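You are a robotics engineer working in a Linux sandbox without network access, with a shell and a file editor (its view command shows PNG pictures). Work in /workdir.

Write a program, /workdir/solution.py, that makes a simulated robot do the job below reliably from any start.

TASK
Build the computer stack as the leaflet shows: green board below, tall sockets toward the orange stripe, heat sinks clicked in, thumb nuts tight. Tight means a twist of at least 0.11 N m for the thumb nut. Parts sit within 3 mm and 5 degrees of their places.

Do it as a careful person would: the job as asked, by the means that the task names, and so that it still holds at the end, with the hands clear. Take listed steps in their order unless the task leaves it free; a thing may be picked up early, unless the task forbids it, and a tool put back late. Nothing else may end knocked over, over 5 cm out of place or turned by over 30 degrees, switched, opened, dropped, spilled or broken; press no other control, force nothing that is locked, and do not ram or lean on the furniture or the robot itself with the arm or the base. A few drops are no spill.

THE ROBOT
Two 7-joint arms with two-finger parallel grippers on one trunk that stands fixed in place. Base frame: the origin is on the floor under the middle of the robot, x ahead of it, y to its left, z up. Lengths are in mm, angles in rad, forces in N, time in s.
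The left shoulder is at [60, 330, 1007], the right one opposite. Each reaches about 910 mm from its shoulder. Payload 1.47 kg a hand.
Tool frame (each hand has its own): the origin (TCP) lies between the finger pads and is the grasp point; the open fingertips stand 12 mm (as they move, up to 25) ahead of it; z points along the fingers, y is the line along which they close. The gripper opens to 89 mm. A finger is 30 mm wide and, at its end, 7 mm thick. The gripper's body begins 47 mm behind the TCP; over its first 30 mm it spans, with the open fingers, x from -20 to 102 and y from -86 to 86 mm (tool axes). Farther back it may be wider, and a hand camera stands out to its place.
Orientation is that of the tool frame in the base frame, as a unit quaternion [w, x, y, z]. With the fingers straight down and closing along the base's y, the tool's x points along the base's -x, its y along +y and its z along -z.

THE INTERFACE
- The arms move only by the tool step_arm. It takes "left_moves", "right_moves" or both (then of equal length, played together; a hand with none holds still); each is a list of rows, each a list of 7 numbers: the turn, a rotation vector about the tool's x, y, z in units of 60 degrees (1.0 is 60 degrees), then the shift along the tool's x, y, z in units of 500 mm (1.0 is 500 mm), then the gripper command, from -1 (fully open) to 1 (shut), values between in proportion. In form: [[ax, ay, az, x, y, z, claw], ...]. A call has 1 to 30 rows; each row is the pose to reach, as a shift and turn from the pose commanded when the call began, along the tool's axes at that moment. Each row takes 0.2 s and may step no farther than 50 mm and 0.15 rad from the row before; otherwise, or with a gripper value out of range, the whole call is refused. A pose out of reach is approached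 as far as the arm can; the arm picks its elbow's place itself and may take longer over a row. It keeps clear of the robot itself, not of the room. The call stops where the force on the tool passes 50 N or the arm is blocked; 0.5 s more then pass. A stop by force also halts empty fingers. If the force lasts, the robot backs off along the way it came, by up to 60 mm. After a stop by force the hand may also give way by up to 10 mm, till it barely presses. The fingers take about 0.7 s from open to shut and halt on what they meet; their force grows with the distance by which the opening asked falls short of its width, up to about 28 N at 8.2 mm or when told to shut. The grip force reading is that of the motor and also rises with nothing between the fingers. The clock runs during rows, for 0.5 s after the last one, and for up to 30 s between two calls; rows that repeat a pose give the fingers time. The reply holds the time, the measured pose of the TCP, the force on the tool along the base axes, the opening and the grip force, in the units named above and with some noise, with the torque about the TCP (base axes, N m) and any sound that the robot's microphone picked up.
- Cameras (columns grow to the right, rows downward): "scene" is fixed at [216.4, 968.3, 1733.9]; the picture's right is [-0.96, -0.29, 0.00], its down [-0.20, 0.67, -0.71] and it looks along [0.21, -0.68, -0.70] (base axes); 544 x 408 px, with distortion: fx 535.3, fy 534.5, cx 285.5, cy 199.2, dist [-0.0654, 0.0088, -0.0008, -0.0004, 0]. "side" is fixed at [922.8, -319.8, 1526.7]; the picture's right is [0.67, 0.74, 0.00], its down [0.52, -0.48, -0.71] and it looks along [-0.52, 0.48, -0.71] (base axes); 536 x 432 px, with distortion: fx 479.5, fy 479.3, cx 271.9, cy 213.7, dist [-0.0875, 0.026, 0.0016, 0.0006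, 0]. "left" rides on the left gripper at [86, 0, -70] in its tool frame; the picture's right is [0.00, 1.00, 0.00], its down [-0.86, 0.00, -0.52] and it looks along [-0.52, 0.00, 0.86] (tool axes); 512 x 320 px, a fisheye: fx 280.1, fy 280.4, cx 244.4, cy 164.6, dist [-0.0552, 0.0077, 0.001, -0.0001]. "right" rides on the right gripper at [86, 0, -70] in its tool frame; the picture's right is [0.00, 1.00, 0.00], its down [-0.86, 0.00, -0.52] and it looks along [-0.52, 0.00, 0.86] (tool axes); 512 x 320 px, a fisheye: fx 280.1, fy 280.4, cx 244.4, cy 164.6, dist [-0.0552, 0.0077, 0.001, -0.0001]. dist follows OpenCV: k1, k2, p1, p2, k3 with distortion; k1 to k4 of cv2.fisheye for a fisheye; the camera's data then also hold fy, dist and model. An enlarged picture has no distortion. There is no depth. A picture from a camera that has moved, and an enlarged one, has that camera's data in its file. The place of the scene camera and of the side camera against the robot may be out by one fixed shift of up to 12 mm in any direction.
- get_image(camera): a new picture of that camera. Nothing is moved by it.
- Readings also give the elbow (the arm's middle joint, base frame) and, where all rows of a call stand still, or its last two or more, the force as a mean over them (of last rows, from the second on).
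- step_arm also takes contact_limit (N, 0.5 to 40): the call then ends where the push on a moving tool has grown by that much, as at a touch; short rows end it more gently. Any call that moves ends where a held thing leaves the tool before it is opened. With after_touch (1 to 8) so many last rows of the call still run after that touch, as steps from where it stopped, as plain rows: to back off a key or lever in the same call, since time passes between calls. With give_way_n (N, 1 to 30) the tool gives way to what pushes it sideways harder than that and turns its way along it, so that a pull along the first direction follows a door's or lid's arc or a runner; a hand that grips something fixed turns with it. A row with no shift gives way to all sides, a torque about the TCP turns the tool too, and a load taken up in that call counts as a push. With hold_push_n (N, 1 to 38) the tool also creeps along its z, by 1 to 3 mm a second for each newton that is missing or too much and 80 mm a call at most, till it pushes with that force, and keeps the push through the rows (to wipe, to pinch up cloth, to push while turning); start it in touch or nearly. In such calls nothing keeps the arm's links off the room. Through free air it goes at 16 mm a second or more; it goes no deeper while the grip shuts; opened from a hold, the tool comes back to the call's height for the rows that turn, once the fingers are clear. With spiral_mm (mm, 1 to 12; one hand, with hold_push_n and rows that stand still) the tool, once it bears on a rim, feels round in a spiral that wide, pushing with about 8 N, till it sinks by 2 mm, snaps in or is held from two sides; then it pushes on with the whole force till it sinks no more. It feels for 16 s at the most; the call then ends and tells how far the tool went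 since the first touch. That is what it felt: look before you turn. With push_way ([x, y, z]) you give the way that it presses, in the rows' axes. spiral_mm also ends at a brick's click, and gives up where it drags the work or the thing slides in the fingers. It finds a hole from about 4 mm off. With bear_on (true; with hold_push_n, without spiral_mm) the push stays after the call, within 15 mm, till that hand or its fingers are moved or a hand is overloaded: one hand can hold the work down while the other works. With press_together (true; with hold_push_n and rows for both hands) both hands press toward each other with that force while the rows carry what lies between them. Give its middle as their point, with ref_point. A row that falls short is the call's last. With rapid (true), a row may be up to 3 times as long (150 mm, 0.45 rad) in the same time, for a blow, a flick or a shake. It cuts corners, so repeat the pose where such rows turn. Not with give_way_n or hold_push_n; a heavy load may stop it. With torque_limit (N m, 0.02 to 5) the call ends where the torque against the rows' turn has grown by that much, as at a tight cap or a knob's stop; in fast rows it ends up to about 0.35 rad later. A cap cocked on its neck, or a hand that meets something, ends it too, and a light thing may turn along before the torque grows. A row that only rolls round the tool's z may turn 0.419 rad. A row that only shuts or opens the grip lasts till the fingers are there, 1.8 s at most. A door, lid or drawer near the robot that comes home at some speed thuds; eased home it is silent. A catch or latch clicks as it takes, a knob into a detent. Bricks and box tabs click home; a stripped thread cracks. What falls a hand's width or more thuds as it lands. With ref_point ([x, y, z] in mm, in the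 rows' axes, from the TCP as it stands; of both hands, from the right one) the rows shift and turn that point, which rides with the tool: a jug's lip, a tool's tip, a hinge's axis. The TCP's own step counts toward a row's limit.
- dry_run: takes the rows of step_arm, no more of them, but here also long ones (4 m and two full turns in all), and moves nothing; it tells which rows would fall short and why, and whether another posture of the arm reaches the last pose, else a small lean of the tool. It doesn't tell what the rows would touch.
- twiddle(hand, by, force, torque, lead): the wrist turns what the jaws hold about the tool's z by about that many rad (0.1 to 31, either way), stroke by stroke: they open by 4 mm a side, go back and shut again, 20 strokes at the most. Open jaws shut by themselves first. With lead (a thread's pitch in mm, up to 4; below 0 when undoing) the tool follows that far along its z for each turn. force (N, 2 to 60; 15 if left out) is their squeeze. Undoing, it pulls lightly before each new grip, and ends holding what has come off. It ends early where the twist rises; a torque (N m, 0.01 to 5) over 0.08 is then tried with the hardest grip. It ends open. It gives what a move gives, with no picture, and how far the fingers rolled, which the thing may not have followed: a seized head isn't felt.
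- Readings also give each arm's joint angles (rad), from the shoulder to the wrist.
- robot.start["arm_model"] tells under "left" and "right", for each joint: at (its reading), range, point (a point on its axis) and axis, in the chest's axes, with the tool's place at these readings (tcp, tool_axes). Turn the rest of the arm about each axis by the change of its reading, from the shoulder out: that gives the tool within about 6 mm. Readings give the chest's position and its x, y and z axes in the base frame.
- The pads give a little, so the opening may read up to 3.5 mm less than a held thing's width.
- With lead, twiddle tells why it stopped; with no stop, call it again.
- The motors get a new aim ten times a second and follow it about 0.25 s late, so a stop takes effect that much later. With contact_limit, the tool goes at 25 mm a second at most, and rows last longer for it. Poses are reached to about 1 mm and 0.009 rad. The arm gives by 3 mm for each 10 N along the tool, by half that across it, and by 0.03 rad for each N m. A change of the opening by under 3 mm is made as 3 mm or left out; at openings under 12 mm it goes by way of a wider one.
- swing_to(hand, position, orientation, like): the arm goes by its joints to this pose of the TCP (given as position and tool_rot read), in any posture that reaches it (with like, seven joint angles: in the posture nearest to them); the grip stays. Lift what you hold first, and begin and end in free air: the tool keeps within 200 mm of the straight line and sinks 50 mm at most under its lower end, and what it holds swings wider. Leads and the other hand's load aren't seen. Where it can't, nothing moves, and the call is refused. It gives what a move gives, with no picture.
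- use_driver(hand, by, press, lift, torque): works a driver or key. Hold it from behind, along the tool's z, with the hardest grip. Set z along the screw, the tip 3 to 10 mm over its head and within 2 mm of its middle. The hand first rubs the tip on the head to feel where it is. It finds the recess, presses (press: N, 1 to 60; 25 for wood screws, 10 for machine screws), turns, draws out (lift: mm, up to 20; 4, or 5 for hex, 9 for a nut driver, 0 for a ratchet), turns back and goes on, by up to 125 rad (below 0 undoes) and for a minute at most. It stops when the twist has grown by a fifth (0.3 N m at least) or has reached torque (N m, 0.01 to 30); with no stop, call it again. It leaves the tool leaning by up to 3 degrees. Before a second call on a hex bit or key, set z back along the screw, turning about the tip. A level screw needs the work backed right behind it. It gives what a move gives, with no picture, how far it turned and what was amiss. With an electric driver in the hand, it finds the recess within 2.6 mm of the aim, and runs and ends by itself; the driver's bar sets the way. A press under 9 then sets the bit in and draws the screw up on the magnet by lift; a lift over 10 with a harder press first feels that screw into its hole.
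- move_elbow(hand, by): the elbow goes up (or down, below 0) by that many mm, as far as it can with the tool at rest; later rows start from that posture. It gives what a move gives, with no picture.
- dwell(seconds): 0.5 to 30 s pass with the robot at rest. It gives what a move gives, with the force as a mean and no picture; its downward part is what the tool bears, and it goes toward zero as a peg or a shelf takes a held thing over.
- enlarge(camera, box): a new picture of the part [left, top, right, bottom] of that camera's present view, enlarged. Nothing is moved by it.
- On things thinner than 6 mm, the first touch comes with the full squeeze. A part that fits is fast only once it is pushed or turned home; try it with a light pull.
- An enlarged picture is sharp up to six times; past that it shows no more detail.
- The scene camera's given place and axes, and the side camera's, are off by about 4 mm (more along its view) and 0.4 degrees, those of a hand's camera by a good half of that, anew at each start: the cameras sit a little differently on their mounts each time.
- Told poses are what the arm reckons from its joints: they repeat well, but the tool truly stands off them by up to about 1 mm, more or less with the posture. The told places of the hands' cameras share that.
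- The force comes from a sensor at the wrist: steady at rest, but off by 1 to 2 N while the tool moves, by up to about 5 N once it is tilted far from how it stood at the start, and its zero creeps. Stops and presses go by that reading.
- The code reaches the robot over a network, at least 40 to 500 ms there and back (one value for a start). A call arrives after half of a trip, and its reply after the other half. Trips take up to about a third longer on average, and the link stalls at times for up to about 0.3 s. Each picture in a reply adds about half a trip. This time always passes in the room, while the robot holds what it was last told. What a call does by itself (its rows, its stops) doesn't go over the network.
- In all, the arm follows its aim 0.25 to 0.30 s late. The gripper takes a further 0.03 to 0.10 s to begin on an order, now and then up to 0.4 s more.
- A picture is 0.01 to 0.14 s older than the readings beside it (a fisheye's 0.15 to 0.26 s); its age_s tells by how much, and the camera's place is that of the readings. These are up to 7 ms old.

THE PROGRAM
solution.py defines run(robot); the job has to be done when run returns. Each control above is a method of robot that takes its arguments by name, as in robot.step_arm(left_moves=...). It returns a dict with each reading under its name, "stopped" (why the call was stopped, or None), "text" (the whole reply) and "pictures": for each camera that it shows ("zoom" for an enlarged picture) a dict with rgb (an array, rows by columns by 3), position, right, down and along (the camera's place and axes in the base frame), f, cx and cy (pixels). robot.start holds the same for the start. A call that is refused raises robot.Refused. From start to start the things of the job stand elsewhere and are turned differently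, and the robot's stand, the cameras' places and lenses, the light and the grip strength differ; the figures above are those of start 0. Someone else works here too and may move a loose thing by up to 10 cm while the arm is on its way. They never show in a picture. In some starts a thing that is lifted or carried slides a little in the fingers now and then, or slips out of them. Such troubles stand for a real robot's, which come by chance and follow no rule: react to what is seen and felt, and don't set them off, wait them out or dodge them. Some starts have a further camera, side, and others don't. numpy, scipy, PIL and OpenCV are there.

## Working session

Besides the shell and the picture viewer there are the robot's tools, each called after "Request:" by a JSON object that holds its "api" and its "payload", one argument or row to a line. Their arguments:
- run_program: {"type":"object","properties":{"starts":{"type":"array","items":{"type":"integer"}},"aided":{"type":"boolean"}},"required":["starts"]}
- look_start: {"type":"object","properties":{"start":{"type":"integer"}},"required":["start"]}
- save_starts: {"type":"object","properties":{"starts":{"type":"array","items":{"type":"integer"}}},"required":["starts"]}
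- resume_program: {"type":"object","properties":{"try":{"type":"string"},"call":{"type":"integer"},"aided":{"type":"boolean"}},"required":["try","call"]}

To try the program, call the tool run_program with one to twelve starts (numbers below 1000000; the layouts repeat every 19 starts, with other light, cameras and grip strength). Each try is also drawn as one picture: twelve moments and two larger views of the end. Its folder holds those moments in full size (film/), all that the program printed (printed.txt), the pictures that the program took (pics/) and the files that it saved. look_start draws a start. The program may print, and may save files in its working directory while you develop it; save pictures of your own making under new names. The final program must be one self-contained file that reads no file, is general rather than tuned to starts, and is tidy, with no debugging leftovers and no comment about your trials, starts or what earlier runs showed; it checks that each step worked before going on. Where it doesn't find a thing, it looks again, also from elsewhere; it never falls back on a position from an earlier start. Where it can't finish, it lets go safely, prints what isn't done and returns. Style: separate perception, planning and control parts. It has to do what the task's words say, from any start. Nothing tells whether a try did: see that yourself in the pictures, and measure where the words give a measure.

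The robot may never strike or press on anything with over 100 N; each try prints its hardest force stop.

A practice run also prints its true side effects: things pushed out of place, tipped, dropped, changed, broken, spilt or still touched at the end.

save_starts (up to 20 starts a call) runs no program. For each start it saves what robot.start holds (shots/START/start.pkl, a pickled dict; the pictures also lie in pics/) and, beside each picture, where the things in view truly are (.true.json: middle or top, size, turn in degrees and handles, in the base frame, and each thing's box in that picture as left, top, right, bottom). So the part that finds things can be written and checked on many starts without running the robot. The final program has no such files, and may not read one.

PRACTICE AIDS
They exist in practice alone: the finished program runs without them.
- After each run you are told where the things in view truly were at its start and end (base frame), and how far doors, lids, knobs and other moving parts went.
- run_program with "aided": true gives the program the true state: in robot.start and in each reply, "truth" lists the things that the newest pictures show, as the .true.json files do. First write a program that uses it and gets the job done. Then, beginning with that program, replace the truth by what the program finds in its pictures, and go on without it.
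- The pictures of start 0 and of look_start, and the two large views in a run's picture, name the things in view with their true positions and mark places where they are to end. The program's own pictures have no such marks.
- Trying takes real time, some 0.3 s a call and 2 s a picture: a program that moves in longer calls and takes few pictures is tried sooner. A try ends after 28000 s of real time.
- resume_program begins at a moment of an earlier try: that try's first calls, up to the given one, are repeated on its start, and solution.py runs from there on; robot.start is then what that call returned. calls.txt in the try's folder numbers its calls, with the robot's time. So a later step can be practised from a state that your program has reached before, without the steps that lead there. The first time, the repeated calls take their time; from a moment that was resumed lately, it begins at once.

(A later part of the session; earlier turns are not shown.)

```bash
cd /workdir && wc -l src/*.py && ls dev runs | head -120
```

```text
   273 src/a_geometry.py
   283 src/b_parts.py
   215 src/c_picture.py
   124 src/d_finding.py
   257 src/d_scene.py
   124 src/d_stray.py
   324 src/e_planning.py
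   135 src/f_control.py
   492 src/g_job.py
  2227 total
dev:
M0.pkl
build.sh
cal.py
common.py
debug.py
dims.py
dims2.py
e1.py
e10.py
e2.py
e3.py
e4.py
e5.py
e6.py
e7.py
e8.py
e9.py
lib.py
log.py
m1.py
mc.py
mont.py
nth.py
plan.py
r7.py
src_v1
src_v2
sv.py
t1.py
tr.sh

runs:
002_start0
003_start0
004_start9
005_start0
006_start0
007_start0
008_start19
008_start20
008_start21
008_start22
008_start23
008_start24
008_start25
008_start26
008_start27
008_start28
009_start29
009_start30
009_start31
009_start32
009_start33
009_start34
009_start35
009_start36
009_start37
010_start0
011_start0
012_start0
013_start0
014_start0
015_start0
016_start0
017_start1
017_start12
017_start4
017_start9
018_start9
019_start42
020_start43
020_start44
020_start45
020_start46
020_start48
020_start49
020_start51
020_start52
021_start43
021_start51
022_start43
023_start53
023_start54
023_start55
023_start56
023_start57
023_start58
023_start59
023_start60
023_start61
023_start62
023_start63
023_start66
```

```bash
cd /workdir && cat src/a_geometry.py src/b_parts.py
```

```text
"""Builds the computer stack: board, heat sink, sleeves, board, heat sink, thumb nuts.

Lengths are in mm, angles in rad, forces in N. Poses are 4 x 4 matrices.
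"""
import functools
import itertools
import re
from dataclasses import dataclass, replace

import cv2
import numpy as np
from scipy.optimize import least_squares
from scipy.spatial import Delaunay
from scipy.spatial.transform import Rotation


# ======================================================================================
# Geometry
# ======================================================================================

def make_pose(shift=(0, 0, 0), turn=(0, 0, 0)):
    """The pose with this origin and this rotation vector."""
    pose = np.eye(4)
    pose[:3, :3] = cv2.Rodrigues(np.array(turn, float))[0]
    pose[:3, 3] = shift
    return pose


def flat_pose(x, y, z, yaw=0.0):
    return make_pose((x, y, z), (0, 0, yaw))


def shifted(pose, shift):
    """The pose moved along the base axes."""
    return make_pose(shift) @ pose


def raised(pose, height):
    return shifted(pose, (0, 0, height))


def backed(tool, distance):
    """The tool drawn back along its fingers."""
    return tool @ make_pose((0, 0, -distance))


def turned(pose, turn):
    """The pose turned where it stands, about the base axes."""
    result = make_pose(turn=turn) @ pose
    result[:3, 3] = pose[:3, 3]
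    return result


def inverse(pose):
    result = np.eye(4)
    result[:3, :3] = pose[:3, :3].T
    result[:3, 3] = -pose[:3, :3].T @ pose[:3, 3]
    return result


def apply(pose, points):
    return np.asarray(points, float) @ pose[:3, :3].T + pose[:3, 3]


def turn_of(pose):
    return Rotation.from_matrix(pose[:3, :3]).as_rotvec()


def yaw_of(pose):
    return np.arctan2(pose[1, 0], pose[0, 0])


def tilt_of(pose):
    return np.arccos(np.clip(pose[2, 2], -1, 1))


def swing(start, end):
    """The shortest turn, as a rotation vector, that takes one direction to another."""
    axis = np.cross(start, end)
    return unit(axis) * np.arctan2(np.linalg.norm(axis), np.dot(start, end))


def wrap(angle):
    return (angle + np.pi) % (2 * np.pi) - np.pi


def unit(vectors):
    return vectors / (np.linalg.norm(vectors, axis=-1, keepdims=True) + 1e-12)


def gap(a, b):
    """Distance and angle between two poses."""
    step = inverse(a) @ b
    return np.linalg.norm(step[:3, 3]), np.linalg.norm(turn_of(step))


def flat_distance(a, b):
    return np.linalg.norm(a[:2, 3] - b[:2, 3])


def rectangle(xs, ys):
    return np.array([(xs[0], ys[0]), (xs[1], ys[0]), (xs[1], ys[1]), (xs[0], ys[1])], float)


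def ring(radius, count, phase=0.0):
    angles = phase + 2 * np.pi * np.arange(count) / count
    return radius * np.stack([np.cos(angles), np.sin(angles)], axis=1)


class Shape:
    """A rigid thing as boxes and upright cylinders, with points along the edges that show."""

    UP = np.array([0.0, 0.0, 1.0])

    def __init__(self, spacing):
        self.spacing = spacing
        self.boxes = np.zeros((0, 2, 3))
        self.cylinders = []
        self.edges = np.zeros((0, 4, 3))    # point, tangent, normals of the two faces

    def _add(self, *columns):
        rows = np.stack(np.broadcast_arrays(*(np.asarray(c, float) for c in columns)), axis=1)
        self.edges = np.concatenate([self.edges, rows])

    def line(self, start, end, face_a=UP, face_b=UP, inset=0.0):
        start, end = np.array(start, float), np.array(end, float)
        length = np.linalg.norm(end - start) - 2 * inset
        count = max(1, round(length / self.spacing))
        way = unit(end - start)
        steps = inset + length * (np.arange(count) + 0.5) / count
        self._add(start + steps[:, None] * way, way, face_a, face_b)

    def outline(self, corners, z, walls=False, inset=0.0, face=UP):
        """A level polygon, anticlockwise: a painted one, or the rim of a prism."""
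        for start, end in zip(corners, np.roll(corners, -1, axis=0)):
            side = np.cross(unit(np.append(end - start, 0)), self.UP)
            self.line((*start, z), (*end, z), face, side if walls else face, inset)

    def posts(self, corners, zs):
        """The upright edges of a prism."""
        sides = unit(np.roll(corners, -1, axis=0) - corners)[:, ::-1] * (1, -1)
        for corner, before, after in zip(corners, np.roll(sides, 1, axis=0), sides):
            self.line((*corner, zs[0]), (*corner, zs[1]), (*before, 0), (*after, 0))

    def circle(self, x, y, z, radius, wall=False, face=UP):
        count = max(16, round(2 * np.pi * radius / self.spacing))
        out = np.pad(ring(1.0, count), ((0, 0), (0, 1)))
        self._add((x, y, z) + radius * out, np.cross(self.UP, out), face, out if wall else face)

    def solid(self, xs, ys, zs):
        """A box that hides what is behind it and brings no edges of its own."""
        self.boxes = np.concatenate([self.boxes, np.array([xs, ys, zs], float).T[None]])

    def box(self, xs, ys, zs, inset=0.0, foot=False, posts=False):
        corners = rectangle(xs, ys)
        self.solid(xs, ys, zs)
        self.outline(corners, zs[1], True, inset)
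        if foot:
            self.outline(corners, zs[0], True, inset, -self.UP)
        if posts:
            self.posts(corners, zs)

    def cylinder(self, x, y, radius, zs, top=True, foot=False):
        self.cylinders.append((x, y, radius, *zs))
        if top:
            self.circle(x, y, zs[1], radius, True)
        if foot:
            self.circle(x, y, zs[0], radius, True, -self.UP)

    def add(self, other, shift):
        """Takes in another shape, moved but not turned."""
        x, y, z = shift
        self.boxes = np.concatenate([self.boxes, other.boxes + shift])
        self.cylinders += [tuple(np.add(c, (x, y, 0, z, z))) for c in other.cylinders]
        self.edges = np.concatenate([self.edges, other.edges + np.outer((1, 0, 0, 0), shift)])
        return self

    def facing(self, eye):
        """Points and tangents of the edges and outlines that face an eye."""
        sight = unit(eye - self.edges[:, 0])
        front = np.einsum("nfi,ni->nf", self.edges[:, 2:], sight).max(axis=1) > 0.05
        points, tangents = [self.edges[front, 0]], [self.edges[front, 1]]
        for x, y, radius, low, high in self.cylinders:
            toward = eye[:2] - (x, y)
            distance = np.linalg.norm(toward)
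            if distance < max(2 * radius, 0.2 * abs(eye[2] - high)):
                continue
            heights = np.arange(low + self.spacing / 2, high, self.spacing)
            for side in (-1, 1):
                angle = np.arctan2(toward[1], toward[0]) + side * np.arccos(radius / distance)
                foot = (x + radius * np.cos(angle), y + radius * np.sin(angle), 0)
                points.append(foot + heights[:, None] * self.UP)
                tangents.append(np.tile(self.UP, (len(heights), 1)))
        return np.concatenate(points), np.concatenate(tangents)

    def hides(self, eye, points, grow):
        """Which points the solids, grown by this much, hide from an eye."""
        sight = eye - points
        sight[np.abs(sight) < 1e-9] = 1e-9
        near = (self.boxes[:, 0] - grow - points[:, None]) / sight[:, None]
        far = (self.boxes[:, 1] + grow - points[:, None]) / sight[:, None]
        enter = np.maximum(np.minimum(near, far).max(axis=2), 0)
        leave = np.maximum(near, far).min(axis=2)
        hidden = ((enter < leave) & (leave < 1)).any(axis=1)
        for x, y, radius, low, high in self.cylinders:
            ends = (np.array([[low - grow], [high + grow]]) - points[:, 2]) / sight[:, 2]
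            enter, leave = np.maximum(ends.min(axis=0), 0), np.minimum(ends.max(axis=0), 1)
            offset = points[:, :2] - (x, y)
            closest = -(offset * sight[:, :2]).sum(axis=1) / (sight[:, :2] ** 2).sum(axis=1)
            passing = offset + np.clip(closest, enter, leave)[:, None] * sight[:, :2]
            hidden |= (enter < leave) & (np.linalg.norm(passing, axis=1) < radius + grow)
        return hidden

    def distance(self, points):
        """Distance of each point from the nearest solid; negative inside."""
        middle, half = self.boxes.mean(axis=1), (self.boxes[:, 1] - self.boxes[:, 0]) / 2
        excesses = [np.abs(points[:, None] - middle) - half] if len(middle) else []
        for x, y, radius, low, high in self.cylinders:
            radial = np.linalg.norm(points[:, :2] - (x, y), axis=1) - radius
            axial = np.abs(points[:, 2] - (low + high) / 2) - (high - low) / 2
            excesses.append(np.stack([radial, axial], axis=1)[:, None])
        distances = [np.linalg.norm(np.maximum(e, 0), axis=2) + np.minimum(e.max(axis=2), 0)
                     for e in excesses]
        return np.concatenate(distances, axis=1).min(axis=1)

    def pieces(self):
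        """The corners of each solid."""
        boxes = [np.array(list(itertools.product(*box.T))) for box in self.boxes]
        return boxes + [np.array([(*spot, z) for spot in ring(radius, 12) + (x, y) for z in zs])
                        for x, y, radius, *zs in self.cylinders]

    def bounds(self):
        corners = [self.boxes.reshape(-1, 3)]
        corners += [[(x - r, y - r, low), (x + r, y + r, high)]
                    for x, y, r, low, high in self.cylinders]
        corners = np.concatenate(corners)
        return corners.min(axis=0), corners.max(axis=0)

    def corners(self, margin=0.0):
        low, high = self.bounds()
        return np.array(list(itertools.product(*zip(low - margin, high + margin))))

    def middle(self):
        return np.mean(self.bounds(), axis=0)

    def radius(self):
        return np.linalg.norm(np.ptp(self.bounds(), axis=0)) / 2


def hidden_by(solids, eye, points, grow):
    """Which points the placed shapes, each given as (shape, pose), hide from an eye."""
    hidden, sights = np.zeros(len(points), bool), unit(points - eye)
    for shape, pose in solids:
        middle = apply(pose, shape.middle()) - eye
        near = np.linalg.norm(np.cross(sights, middle), axis=1) < shape.radius() + grow
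        if near.any():
            into = inverse(pose)
            hidden[near] |= shape.hides(apply(into, eye), apply(into, points[near]), grow)
    return hidden


def clearance(first, second, enough=15.0):
    """The least distance between two placed shapes; negative where they overlap."""
    least = enough
    for (shape, pose), (other, where) in ((first, second), (second, first)):
        points = apply(inverse(pose) @ where, other.edges[:, 0])
        low, high = shape.bounds()
        near = ((points > low - enough) & (points < high + enough)).all(axis=1)
        if near.any():
            least = min(least, shape.distance(points[near]).min())
    return least


# ======================================================================================
# The parts of the kit. Each has its origin under its middle; +x is the sockets' end of a
# board and the stripe's end of the base.
# ======================================================================================

STUDS = [(39.0, 24.0), (-39.0, 24.0), (-39.0, -24.0), (39.0, -24.0)]
PLATE_TOP, STANDOFF_TOP, STUD_TOP = 12.0, 22.0, 64.8
BOARD_TOP, DIE_TOP, FRAME_TOP, SOCKET_TOP = 1.6, 3.3, 7.0, 15.8
SINK_WIDTH, SINK_HEIGHT = 28.0, 16.0
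SLEEVE_WIDTH, SLEEVE_HEIGHT = 11.0, 30.0
NUT_WIDTH, NUT_HEIGHT, NUT_NECK = 19.0, 24.0, 14.0
REST_TOP, HOLDER_TOP = 17.0, 8.0
LEAFLET_WIDTH, LEAFLET_LENGTH, LEAFLET_SLOPE = 420.0, 297.0, 1.095


def base_shape():
    shape = Shape(1.5)
    shape.box((-61.7, 61.7), (-45.7, 45.7), (0, PLATE_TOP - 0.2), inset=3)
    shape.outline(rectangle((54, 58), (-22, 22)), PLATE_TOP)
    for x, y in STUDS:
        standoff = ring(4.5, 6, np.pi / 2) + (x, y)
        shape.outline(standoff, STANDOFF_TOP, walls=True)
        shape.outline(standoff, PLATE_TOP, walls=True, face=-Shape.UP)
        shape.posts(standoff, (PLATE_TOP, STANDOFF_TOP))
        shape.solid((x - 3.4, x + 3.4), (y - 2.6, y + 2.6), (PLATE_TOP, STANDOFF_TOP))
        shape.cylinder(x, y, 2.45, (STANDOFF_TOP, STUD_TOP - 1.2), top=False)
        shape.circle(x, y, STUD_TOP, 1.45)
    return shape


def board_shape():
    shape = Shape(1.5)
    shape.box((-44, 44), (-29, 29), (0, BOARD_TOP), inset=3, foot=True)
    for x, y in STUDS:
        shape.circle(x, y, BOARD_TOP, 3.0)
        shape.circle(x, y, BOARD_TOP, 4.6)
        shape.circle(x, y, 0, 3.0, face=-Shape.UP)
    outer, inner = (-16.5, 16.5), (-14.25, 14.25)
    shape.outline(rectangle(outer, outer), FRAME_TOP, walls=True, inset=1)
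    shape.outline(rectangle(inner, inner), FRAME_TOP, inset=1)
    for wall in ((outer[0], inner[0]), (inner[1], outer[1])):
        shape.solid(wall, outer, (BOARD_TOP, FRAME_TOP))
        shape.solid(outer, wall, (BOARD_TOP, FRAME_TOP))
    shape.box((-9, 9), (-9, 9), (BOARD_TOP, DIE_TOP))
    shape.box((-36, -23), (-7, 7), (BOARD_TOP, 2.8))
    shape.box((-26, 26), (23.5, 28.2), (BOARD_TOP, 9.7))
    for xs in ((-17.4, -2.6), (2.6, 17.4)):
        shape.box(xs, (-29, -20), (BOARD_TOP, 7.4), posts=True)
    shape.box((25, 44.9), (-15.5, 0.5), (BOARD_TOP, 14.8), posts=True)
    shape.box((28, 44.9), (2, 15.5), (BOARD_TOP, SOCKET_TOP), posts=True)
    return shape


def sink_shape():
    shape = Shape(0.8)
    sides, fin, web = (-SINK_WIDTH / 2, SINK_WIDTH / 2), 3.0, 4.0
    shape.solid(sides, sides, (0, web))
    shape.outline(rectangle(sides, sides), 0.3, walls=True, face=-Shape.UP)
    shape.posts(rectangle(sides, sides), (0, SINK_HEIGHT))
    shape.spacing = fin
    starts = np.linspace(sides[0], sides[1] - fin, 6)
    for x, y in itertools.product(starts, starts):
        shape.box((x, x + fin), (y, y + fin), (web, SINK_HEIGHT))
    for out, along in itertools.product(ring(1.0, 4), [*starts[1:], *starts[:-1] + fin]):
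        spot = sides[1] * out + along * out[::-1]
        shape.line((*spot, web), (*spot, SINK_HEIGHT), (*out, 0), (*out, 0), inset=1.5)
    return shape


def sleeve_shape():
    shape = Shape(0.8)
    shape.cylinder(0, 0, SLEEVE_WIDTH / 2, (0, SLEEVE_HEIGHT), foot=True)
    shape.circle(0, 0, SLEEVE_HEIGHT, 2.7)
    shape.circle(0, 0, 0, 2.7, face=-Shape.UP)
    return shape


def nut_shape():
    shape = Shape(0.8)
    shape.cylinder(0, 0, 4.9, (0, NUT_NECK), top=False, foot=True)
    shape.cylinder(0, 0, NUT_WIDTH / 2 - 0.2, (NUT_NECK, NUT_HEIGHT), foot=True)
    shape.circle(0, 0, NUT_HEIGHT, 2.7)
    shape.circle(0, 0, 0, 2.7, face=-Shape.UP)
    return shape


def holder_shape():
    shape = Shape(3.0)
    shape.box((-41.8, 41.8), (-85.8, 85.8), (0, HOLDER_TOP), inset=2)
    return shape


def pegs_shape():
    shape = Shape(1.5)
    for x, y in itertools.product((-23, 23), (-66, -22, 22, 66)):
        shape.cylinder(x, y, 2.2, (HOLDER_TOP, HOLDER_TOP + 8.2))
    return shape


def rest_shape():
    shape = Shape(3.0)
    shape.box((-39.8, 39.8), (-87.8, 87.8), (0, 5), inset=2)
    for xs in ((-33, -27), (27, 33)):
        shape.box(xs, (-85, 85), (5, REST_TOP))
    return shape


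def leaflet_shape():
    """The sheet with a margin and the room behind it; y runs up the sheet, z out of it."""
    shape = Shape(12.0)
    half, length = LEAFLET_WIDTH / 2 + 8, LEAFLET_LENGTH + 8
    shape.box((-half, half), (-8, length), (-100, 8), posts=True)
    return shape


BASE, BOARD, SINK, SLEEVE, NUT = base_shape(), board_shape(), sink_shape(), sleeve_shape(), nut_shape()
HOLDER, PEGS, REST, LEAFLET = holder_shape(), pegs_shape(), rest_shape(), leaflet_shape()


@dataclass(frozen=True)
class Grip:
    """Where the fingertips go on an upright part, and where the hand's camera may then face."""
    tip: tuple
    headings: tuple
    width: float
    play: float = 10.0
    cost: float = 0.0


@dataclass(frozen=True)
class Pinch:
    """A point of a part that the pads can take from any side, and the lines along which they close."""
    point: tuple
    axes: tuple
    width: float
    play: float = 10.0
    cost: float = 0.0


@dataclass(eq=False)
class Kind:
    """A kind of thing.

    It looks the same after a turn of `period` about the upright (0: after any turn). `paint`
    holds points and normals of its faces of this `hue`, and `size` is their extent. It is set
    down at one of the `tilts`, from where it comes to rest nearer to upright.
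    """
    name: str
    shape: Shape
    period: float
    spread: float = 14.0
    hue: float = None
    size: float = 34.0
    paint: np.ndarray = None
    grips: tuple = ()
    pinches: tuple = ()
    tilts: tuple = ()

    @property
    def span(self):
        """How far from a likely spot any of it may lie."""
        return self.spread + self.shape.radius()

    def like_turns(self):
        return headings(round(2 * np.pi / self.period) if self.period else 12)


THROUGH = ((0.0, 0.0, 1.0),)


def headings(count, first=0.0):
    return tuple(first + 2 * np.pi * np.arange(count) / count)


def level_axes(count):
    return tuple((x, y, 0.0) for x, y in ring(1.0, 2 * count)[:count])


def flat_paint(points, z, up=1):
    return np.array([[(x, y, z), (0, 0, up)] for x, y in points], float)


def round_paint(radius, heights):
    outs = ring(1.0, round(2 * np.pi * radius / 4))
    return np.array([[(*radius * out, z), (*out, 0)] for out in outs for z in heights])


def board_kind(name, hue):
    grid = np.array(list(itertools.product(np.arange(-40, 41, 8), np.arange(-24, 25, 8))), float)
    bare = BOARD.distance(np.pad(grid, ((0, 0), (0, 1)), constant_values=BOARD_TOP + 1.1)) > 1
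    paint = np.concatenate([flat_paint(grid[bare], BOARD_TOP), flat_paint(grid, 0, -1)])
    grips = (Grip((0, 0, -3), headings(2), 58, 12),
             Grip((0, 0, 1.8), headings(2), 57.3, 12, cost=2))
    pinches = (*(Pinch((x, 0, 0.8), ((0, 1, 0),), 58, 12, abs(x) / 15) for x in (-25, 0, 25)),
               Pinch((0, 24, 4.85), THROUGH, 9.7, 14, 2), Pinch((0, -23, 3.7), THROUGH, 7.4, 14, 2),
               Pinch((37, 0, 7.9), THROUGH, 15.8, 14, 2), Pinch((35, -7.5, 14.5), level_axes(1), 20, 5, 3))
    return Kind(name, BOARD, 2 * np.pi, 30, hue, 60, paint, grips, pinches, (0, 0.35, 0.7, 1.0, 1.3))


BASE_PLATE = Kind("base", BASE, 2 * np.pi, 70, 41, 12, flat_paint([(56, -15), (56, 0), (56, 15)], PLATE_TOP))
PEG_HOLDER = Kind("peg holder", HOLDER, np.pi, 85)
BOARD_REST = Kind("board rest", REST, np.pi, 75)
GREEN_BOARD, PURPLE_BOARD = board_kind("green board", 147), board_kind("purple board", -64)
HEAT_SINK = Kind(
    "heat sink", SINK, np.pi / 2,
    grips=(Grip((0, 0, 8), headings(4), SINK_WIDTH), Grip((0, 0, 5), headings(4), SINK_WIDTH, cost=0.3)),
    pinches=(Pinch((0, 0, 8), level_axes(2), SINK_WIDTH), Pinch((0, 0, 8), THROUGH, SINK_HEIGHT, cost=2)),
    tilts=(0, np.pi / 2))
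BRASS_SLEEVE = Kind(
    "sleeve", SLEEVE, 0, hue=69, size=14, paint=round_paint(SLEEVE_WIDTH / 2, np.arange(2, 30, 4.3)),
    grips=(Grip((0, 0, 18), headings(12), SLEEVE_WIDTH),),
    pinches=(*(Pinch((0, 0, z), level_axes(12), SLEEVE_WIDTH, 7) for z in (6, 15, 24)),
             Pinch((0, 0, 15), THROUGH, SLEEVE_HEIGHT, 7, 2)),
    tilts=(0, np.pi, np.pi / 2))
THUMB_NUT = Kind(
    "thumb nut", NUT, 0, hue=8, size=22,
    paint=np.concatenate([round_paint(4.9, (2, 6, 10)), round_paint(9.3, (16.5, 21.5)),
                          flat_paint(ring(6, 12), NUT_HEIGHT), flat_paint(ring(7, 10), NUT_NECK, -1)]),
    grips=(Grip((0, 0, 18), headings(12), NUT_WIDTH),),
    pinches=(Pinch((0, 0, 20), level_axes(12), NUT_WIDTH, 8), Pinch((0, 0, 12), THROUGH, NUT_HEIGHT, 8, 2)),
    tilts=(0, np.pi / 2))
BOARDS = (GREEN_BOARD, PURPLE_BOARD)
STANDS = {BOARD_REST: BOARDS, PEG_HOLDER: (THUMB_NUT, BRASS_SLEEVE)}


@dataclass(eq=False)
class Step:
    """A part's seat in the frame of the base, and the height at which its way in begins.

    Until it is made fast the part `lands` that far over its seat, give or take the `leeway`.
    """
    name: str
    kind: Kind
    seat: tuple
    mouth: float
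    lands: float = 0.0
    leeway: float = 3.0


def leaflet_steps():
    upper = STANDOFF_TOP + BOARD_TOP + SLEEVE_HEIGHT
    return [
        Step("green board", GREEN_BOARD, (0, 0, STANDOFF_TOP), STUD_TOP),
        Step("lower heat sink", HEAT_SINK, (0, 0, STANDOFF_TOP + DIE_TOP), STANDOFF_TOP + FRAME_TOP,
             1.3, 1.4),
        *(Step(f"sleeve {n}", BRASS_SLEEVE, (*stud, STANDOFF_TOP + BOARD_TOP), STUD_TOP)
          for n, stud in enumerate(STUDS, 1)),
        Step("purple board", PURPLE_BOARD, (0, 0, upper), STUD_TOP),
        Step("upper heat sink", HEAT_SINK, (0, 0, upper + DIE_TOP), upper + FRAME_TOP, 1.3, 1.4),
        *(Step(f"thumb nut {n}", THUMB_NUT, (*STUDS[index], upper + BOARD_TOP), STUD_TOP, 4.5, 2.3)
          for n, index in enumerate((0, 2, 1, 3), 1))]


FULL_OPENING, EMPTY_OPENING, FINGER_WIDTH = 88.8, 3.0, 30.0
OPEN_HAND = Grip((0, 0, 0), (), FULL_OPENING, 0)
PLATE_TOUCH = Grip((0, 0, PLATE_TOP), headings(2), 27)


def fingertip(opening):
    """How far the fingertips stand ahead of the TCP."""
    return float(np.interp(opening, (12.7, 26.7, 44.0, 58.1, 75.9, 88.8),
                           (24.8, 24.5, 23.2, 21.0, 16.5, 11.6)))


@functools.lru_cache(maxsize=64)
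def hand_shape(opening):
    """The gripper with its camera, in the tool frame."""
    shape, half, tip = Shape(4.0), opening / 2, fingertip(opening)
    for side in (-1, 1):
        for width, inner, outer, zs in ((15, 0, 7, (tip - 10, tip)),
                                        (15, 0, 13, (tip - 40, tip - 10)),
                                        (15, 0, 20, (tip - 52, tip - 40)),
                                        (8, 0, 46, (tip - 85, tip - 52))):
            shape.box((-width, width), sorted((side * (half + inner), side * (half + outer))), zs,
                      foot=True, posts=True)
    for xs, ys, zs in (((-30, 30), (-53, 53), (-150, -47)),
                       ((-58, -30), (-20, 20), (-118, -72)),
                       ((68, 104), (-16, 16), (-92, -54)),
                       ((-55, 55), (-55, 55), (-290, -150))):
        shape.box(xs, ys, zs, foot=True, posts=True)
    return shape
```

```bash
cd /workdir && cat src/e_planning.py
```

```text
# ======================================================================================
# Planning
# ======================================================================================

HOVER = 45.0


def tool_down(x, y, z, heading, lean=0.0):
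    """The tool with its fingers down and its camera toward `heading`.

    A positive lean lifts the camera's side of the hand.
    """
    return flat_pose(x, y, z, heading) @ make_pose(turn=(0, -lean, 0)) @ make_pose(turn=(np.pi, 0, 0))


class ArmModel:
    """What an arm can reach and how far its wrist can turn."""

    def __init__(self, start, side):
        model = start["arm_model"][side]
        axes = np.array(start["chest axes"], float)
        points = np.array(model["point"]) @ axes + start["chest position"]
        tcp = np.array(model["tcp"]) @ axes + start["chest position"]
        forward = np.array(model["tool_axes"][2]) @ axes
        self.shoulder = points[1]
        self.length = np.linalg.norm(np.diff(points[[1, 3, 5]], axis=0), axis=1).sum()
        self.hand_length = (tcp - points[5]) @ forward
        self.hand_offset = np.linalg.norm(np.cross(tcp - points[5], forward))
        self.roll_sign = np.sign(np.array(model["axis"][6]) @ axes @ forward)
        self.roll_limit = model["range"][6][1]

    def spare_reach(self, tool):
        """How much farther the arm could stretch at this pose."""
        wrist = tool[:3, 3] - self.hand_length * tool[:3, 2] - self.shoulder
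        along = wrist @ tool[:3, 2]
        across = np.linalg.norm(wrist - along * tool[:3, 2]) - self.hand_offset
        return self.length - np.hypot(along, across)

    def roll(self, tool):
        """The last joint's angle at this pose, with the elbow straight above the arm's line."""
        wrist = tool[:3, 3] - self.hand_length * tool[:3, 2] - self.shoulder
        forearm = unit(wrist * (1, 1, 0)) * 0.9 - (0, 0, 0.3)
        local = forearm @ tool[:3, :3]
        return -self.roll_sign * np.arctan2(local[1], local[0])

    def path(self, tool, joints, target, stride):
        """Poses along the straight line; the roll goes round the way that is not barred."""
        step = inverse(tool) @ target
        lean = swing(Shape.UP, step[:3, 2])
        twist = yaw_of(make_pose(turn=-lean) @ step)
        if abs(twist) > 0.3:
            end = self.roll(target) + wrap(joints[6] - self.roll(tool)) * 0.5
            wanted = self.roll_sign * (end - joints[6])
            twist += 2 * np.pi * np.round((wanted - twist) / (2 * np.pi))
        count = int(max(np.linalg.norm(step[:3, 3]) / stride,
                        np.hypot(np.linalg.norm(lean), twist) / 0.14)) + 1
        return [tool @ make_pose(step[:3, 3] * share, lean * share)
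                @ make_pose(turn=(0, 0, twist * share))
                for share in np.arange(1, count + 1) / count]


def heading_of(model, point):
    """The way in which an arm stretches to get to a point."""
    return np.arctan2(point[1] - model.shoulder[1], point[0] - model.shoulder[0])


def grasp_pose(grip, heading, lean):
    """The tool in the frame of a resting part, with the fingers' lowest corner at the grip's height."""
    tool = tool_down(*grip.tip, heading, lean) @ make_pose((0, 0, -fingertip(grip.width)))
    return raised(tool, FINGER_WIDTH / 2 * abs(np.sin(lean)))


def upright_holds(kind, leans):
    return [(grip, grasp_pose(grip, heading, lean), 0.0)
            for grip in kind.grips for lean in leans for heading in grip.headings]


def bite(shape, width, hold):
    """The area of a part that lies under the pad that has less of it."""
    pads = np.array(list(itertools.product((1.2 - width / 2, width / 2 - 1.2), np.arange(-14.5, 15),
                                           fingertip(width) - np.arange(0.5, 14))))[:, (1, 0, 2)]
    return (shape.distance(apply(hold, pads)) < 0.3).reshape(2, -1).sum(axis=1).min()


def pinch_holds(thing, pinch):
    """The ways to take a part at a pinch, from above or aslant."""
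    shape, down = thing.kind.shape, -thing.pose[2, :3]
    slopes = np.abs(np.array(pinch.axes) @ down)
    axes = np.array(pinch.axes)[slopes < min(slopes.min() + 0.3, 0.85)]
    for across in (*axes, *-axes):
        along = unit(down - across * (across @ down))
        square = make_pose(pinch.point)
        square[:3, :3] = np.stack([np.cross(across, along), across, along], axis=1)
        for lean, depth, aside in itertools.product((0, 0.35, -0.35, 0.55, -0.55, 0.8, 1.05), (9, 3.5), (0, -9, 9)):
            hold = square @ make_pose(turn=(0, lean, 0)) @ make_pose((aside, 0, depth - fingertip(pinch.width)))
            area = bite(shape, pinch.width, hold)
            if area > 15 and clearance((hand_shape(pinch.width + pinch.play), hold), (shape, np.eye(4))) > 1:
                yield pinch, hold, 100 / area


def laid(shape, hold, tilt):
    """A held part at this tilt on the ground, tipped the way that keeps the hand most upright."""
    up = np.cos(tilt) * Shape.UP + np.sin(tilt) * unit(-hold[:3, 2] * (1, 1, 0))
    pose = make_pose(turn=swing(up, Shape.UP) if tilt < 3 else (np.pi, 0, 0)) @ make_pose(-shape.middle())
    return raised(pose, -lowest([(shape, np.eye(4))], pose))


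def lowest(body, tool):
    """The height of the lowest point of the shapes that ride on the tool."""
    return min((shape.edges[:, 0] @ (tool @ pose)[2, :3]).min() + (tool @ pose)[2, 3] for shape, pose in body)


def lean_of(tool):
    return np.pi - tilt_of(tool)


@dataclass
class Transfer:
    """A way to take a part and bring it to a goal; `hold` is the tool in the part's frame."""
    cost: float
    model: ArmModel
    thing: Thing
    grip: Grip
    hold: np.ndarray
    goal: np.ndarray = None


class Planner:
    LEANS = (0.0, 0.2, 0.35, 0.5, -0.2, -0.35)
    MOST_LEAN = 1.1
    TRAVEL_HEIGHT = 105.0

    def __init__(self, scene):
        self.scene = scene
        self.tried = []     # poses of the tool that have been used for the step in hand

    def strain(self, model, tool):
        """The cost of a pose to an arm; infinite if it is out of reach."""
        spare = min(model.spare_reach(tool), model.spare_reach(raised(tool, 100)))
        roll, lean = abs(model.roll(tool)), lean_of(tool)
        if spare < 4 or roll > 2.55 or lean > self.MOST_LEAN:
            return np.inf
        return max(0, 40 - spare) / 15 + max(0, roll - 1.8) * 2 + 0.1 * roll + 8 * lean

    def crowding(self, tool, grip, but=()):
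        """The cost of what stands round the hand, open and shut; infinite if it is in the way."""
        cost, solids = 0.0, self.scene.solids(but)
        for opening, back in ((grip.width + grip.play, 0), (grip.width, 0), (grip.width + grip.play, HOVER)):
            hand, pose = hand_shape(opening), backed(tool, back)
            room = lowest([(hand, np.eye(4))], pose) - self.scene.bench
            for solid in solids:
                room = min(room, clearance((hand, pose), solid))
                if room < 0.8:
                    return np.inf
            cost = max(cost, (8 - room) / 4)
        return cost

    def doubt(self, tool):
        """The cost of a pose that was tried before, or that brings the wrist low over unknown things."""
        wrist = apply(tool, hand_shape(0).edges[::9, 0])
        wrist = wrist[(wrist[:, 2] < self.scene.bench + 55) & ((wrist - tool[:3, 3]) @ tool[:3, 2] < -45)]
        repeats = sum(np.less(gap(tool, other), (12, 0.25)).all() for other in self.tried)
        return 3.0 * repeats + (0.3 * (self.scene.room(wrist) < 3).sum() if len(wrist) else 0)

    def cheapest(self, transfers, ends):
        """The best transfer, counting in the room for the hand at those poses of the part that `ends` gives."""
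        best, known = None, {}
        for transfer in sorted(transfers, key=lambda t: t.cost):
            if transfer.cost >= (best.cost if best else np.inf):
                break
            for pose in ends(transfer):
                tool = pose @ transfer.hold
                key = (transfer.thing, transfer.grip, tuple(tool.round(2).flat))
                if key not in known:
                    known[key] = self.crowding(tool, transfer.grip, [transfer.thing]) + self.doubt(tool)
                transfer.cost += known[key]
            if transfer.cost < (best.cost if best else np.inf):
                best = transfer
        return best

    def grasps(self, thing, holds, models):
        """The grasps in reach, of holds given as (grip, hold, cost); the second arm costs a change of hands."""
        for (grip, hold, cost), (change, model) in itertools.product(holds, enumerate(models)):
            cost += self.strain(model, thing.pose @ hold) + grip.cost + 1.5 * change
            if cost < np.inf:
                yield Transfer(cost, model, thing, grip, hold)

    def deliveries(self, grasp, goals):
        """A grasp with each of the goals, given as (pose, cost)."""
        start = grasp.model.roll(grasp.thing.pose @ grasp.hold)
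        for goal, cost in goals:
            tool = goal @ grasp.hold
            cost += grasp.cost + self.strain(grasp.model, tool) + 0.1 * abs(grasp.model.roll(tool) - start)
            yield replace(grasp, cost=cost, goal=goal)

    def seats(self, step):
        return [(self.scene.seat(step) @ flat_pose(0, 0, 0, turn), 0.0) for turn in step.kind.like_turns()]

    def fitting(self, step, models):
        """The best way to bring an upright part straight to the step's seat, if there is one."""
        seats, best = self.seats(step), None
        for leans in (self.LEANS[:1], self.LEANS):
            holds = upright_holds(step.kind, leans)
            best = self.cheapest((option for thing in self.scene.of_kind(step.kind) if not thing.astray
                                  for grasp in self.grasps(thing, holds, models)
                                  for option in self.deliveries(grasp, seats)),
                                 lambda option: (option.goal, option.thing.pose))
            if best and best.cost < 4:
                break
        return best

    def lies(self, kind, grip, hold):
        """The poses on the ground in which a held part can be let go, with their costs."""
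        hand = [(hand_shape(grip.width + grip.play), np.eye(4))]
        for tilt in kind.tilts:
            pose = laid(kind.shape, hold, tilt)
            if lean_of(pose @ hold) < self.MOST_LEAN and lowest(hand, pose @ hold) > 1:
                yield pose, 20 * abs(np.sin(tilt))

    def relay(self, things, models):
        """The best grasp of a part that has to be set down somewhere better first, if there is one."""
        options = []
        for thing in things:
            kind = thing.kind
            holds = [hold for pinch in kind.pinches for hold in pinch_holds(thing, pinch)]
            holds += upright_holds(kind, self.LEANS) if tilt_of(thing.pose) < 0.1 else []
            for grasp in self.grasps(thing, holds, models):
                costs = [cost + 8 * lean_of(pose @ grasp.hold) for pose, cost in self.lies(kind, grasp.grip, grasp.hold)]
                options.append(replace(grasp, cost=grasp.cost + min(costs, default=np.inf)))
        return self.cheapest(options, lambda option: (option.thing.pose,))

    def next_transfer(self, step, models):
        """What to do next for a step; a transfer without a goal only moves a part to a better place.

        A part that has fallen onto the stack is cleared off first. Other strays wait till they are
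        needed, and where there is no room to take one, its nearest neighbour makes way.
        """
        scene = self.scene
        things = scene.of_kind(step.kind)
        on_stack = [thing for thing in things if thing.astray and flat_distance(thing.pose, scene.base) < BASE.radius()]
        neighbours = sorted((other for thing in things for other in scene.things
                             if other.kind not in (*STANDS, step.kind) and clearance(thing.solid, other.solid, 50) < 40),
                            key=lambda other: min(flat_distance(other.pose, thing.pose) for thing in things))
        return (self.relay(on_stack, models) or self.fitting(step, models) or self.relay(things, models)
                or self.relay(neighbours[:1], models))

    def places(self, transfer):
        """Goals on bare parts of the bench near the stack for a part that is in the hand."""
        scene, kind = self.scene, transfer.thing.kind
        spots = scene.spots_between()
        room = scene.room(spots) - kind.shape.radius()
        costs = np.maximum(50 - room, 0) / 6 + np.linalg.norm(spots - scene.base[:3, 3], axis=1) / 100
        costs += [self.strain(transfer.model, tool_down(*spot, heading_of(transfer.model, spot))) for spot in spots]
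        lies = list(self.lies(kind, transfer.grip, transfer.hold))
        return [(flat_pose(*spots[index], yaw) @ pose, costs[index] + cost)
                for index in np.argsort(costs)[:12] if room[index] > -10
                for yaw in headings(12) for pose, cost in lies]

    def redirect(self, transfer, goals):
        """The best of the goals for a part that is in the hand already."""
        return self.cheapest(self.deliveries(replace(transfer, cost=0.0), goals), lambda option: (option.goal,))

    def route(self, model, tool, joints, target, body):
        """Up and across to over a target, with a detour away from the leaflet where that is in the way."""
        scene = self.scene
        start, end = (raised(pose, max(0, scene.bench + self.TRAVEL_HEIGHT - lowest(body, pose)))
                      for pose in (tool, target))
        if scene.leaflet is None:
            return [start, end]
        away, ways = unit(scene.leaflet[:3, 2] * (1, 1, 0)), []
        for first, second in ((0, 0), (0, 70), (70, 0), (70, 70), (140, 140)):
            corners = [start, shifted(start, first * away), shifted(end, second * away), end]
            poses = model.path(corners[1], joints, corners[2], 30.0)
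            room = min(clearance((shape, pose @ where), (LEAFLET, scene.leaflet))
                       for pose in poses for shape, where in body)
            ways.append((room, corners))
            if room >= 15:
                break
        return max(ways, key=lambda way: way[0])[1]

    def plate_touch(self, model):
        """The pose in which the fingertips stand on the middle of the base plate."""
        return min((self.scene.base @ grasp_pose(PLATE_TOUCH, heading, 0.0)
                    for heading in PLATE_TOUCH.headings), key=lambda tool: self.strain(model, tool))

    def overlook(self, model, step):
        """A pose over a step's seat from which the camera has the seat in view."""
        seat = self.scene.seat(step)[:3, 3]
        views = [tool_down(*seat[:2], self.scene.bench + height, heading_of(model, seat) + heading)
                 for height in (150, 190) for heading in (0, 0.8, -0.8, 1.6, -1.6)]
        return min(views, key=lambda tool: self.strain(model, tool) + self.crowding(tool, OPEN_HAND))

    def views_round(self, model, point, angles):
        """Poses from which the camera sees a point of the bench from unlike sides, as far as they are in reach."""
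        outward, views = heading_of(model, point), []
        for heading, ahead, aside, height, lean in angles:
            for nearer, lift in itertools.product((0, 50, 100), (0, 40, 80)):
                frame = flat_pose(*point[:2], self.scene.bench, outward) @ flat_pose(-nearer, 0, 0, heading)
                tool = tool_down(*apply(frame, (ahead, aside, height + lift)), outward + heading, lean)
                if self.strain(model, tool) + self.crowding(tool, OPEN_HAND) < np.inf:
                    views.append(tool)
                    break
        return views


# Heading, shift ahead and aside, height and lean of the hand
CALIBRATION_VIEWS = ((2.2, 0, 0, 125, 0), (1.1, 0, 60, 130, 0.35), (0, 0, 0, 125, 0),
                     (-0.5, 40, 0, 230, 0), (-1.1, 20, -60, 150, -0.25), (-2.2, 0, 0, 125, 0))
STRAY_VIEWS = ((2.2, 25, 0, 150, 0), (0.75, 25, 0, 150, 0), (-0.75, 25, 0, 150, 0), (-2.2, 25, 0, 150, 0))


def vantages(side, height, round_):
    """Poses from which a hand's camera overlooks the room in front of the robot; each round begins at another."""
    sign, first = 1 if side == "left" else -1, round_ % 3
    main = [(480, 200, 1.57), (480, -120, -1.57), (600, 30, 0.0)]
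    more = [(660, 200, 0.9), (400, 50, 0.7), (560, -60, -0.8), (500, 380, 1.2)]
    return [tool_down(x, sign * y, height, sign * heading) for x, y, heading in main[first:] + main[:first] + more]


def parking(side, height):
    sign = 1 if side == "left" else -1
    return tool_down(330, sign * 450, height, sign * np.pi / 2)
```

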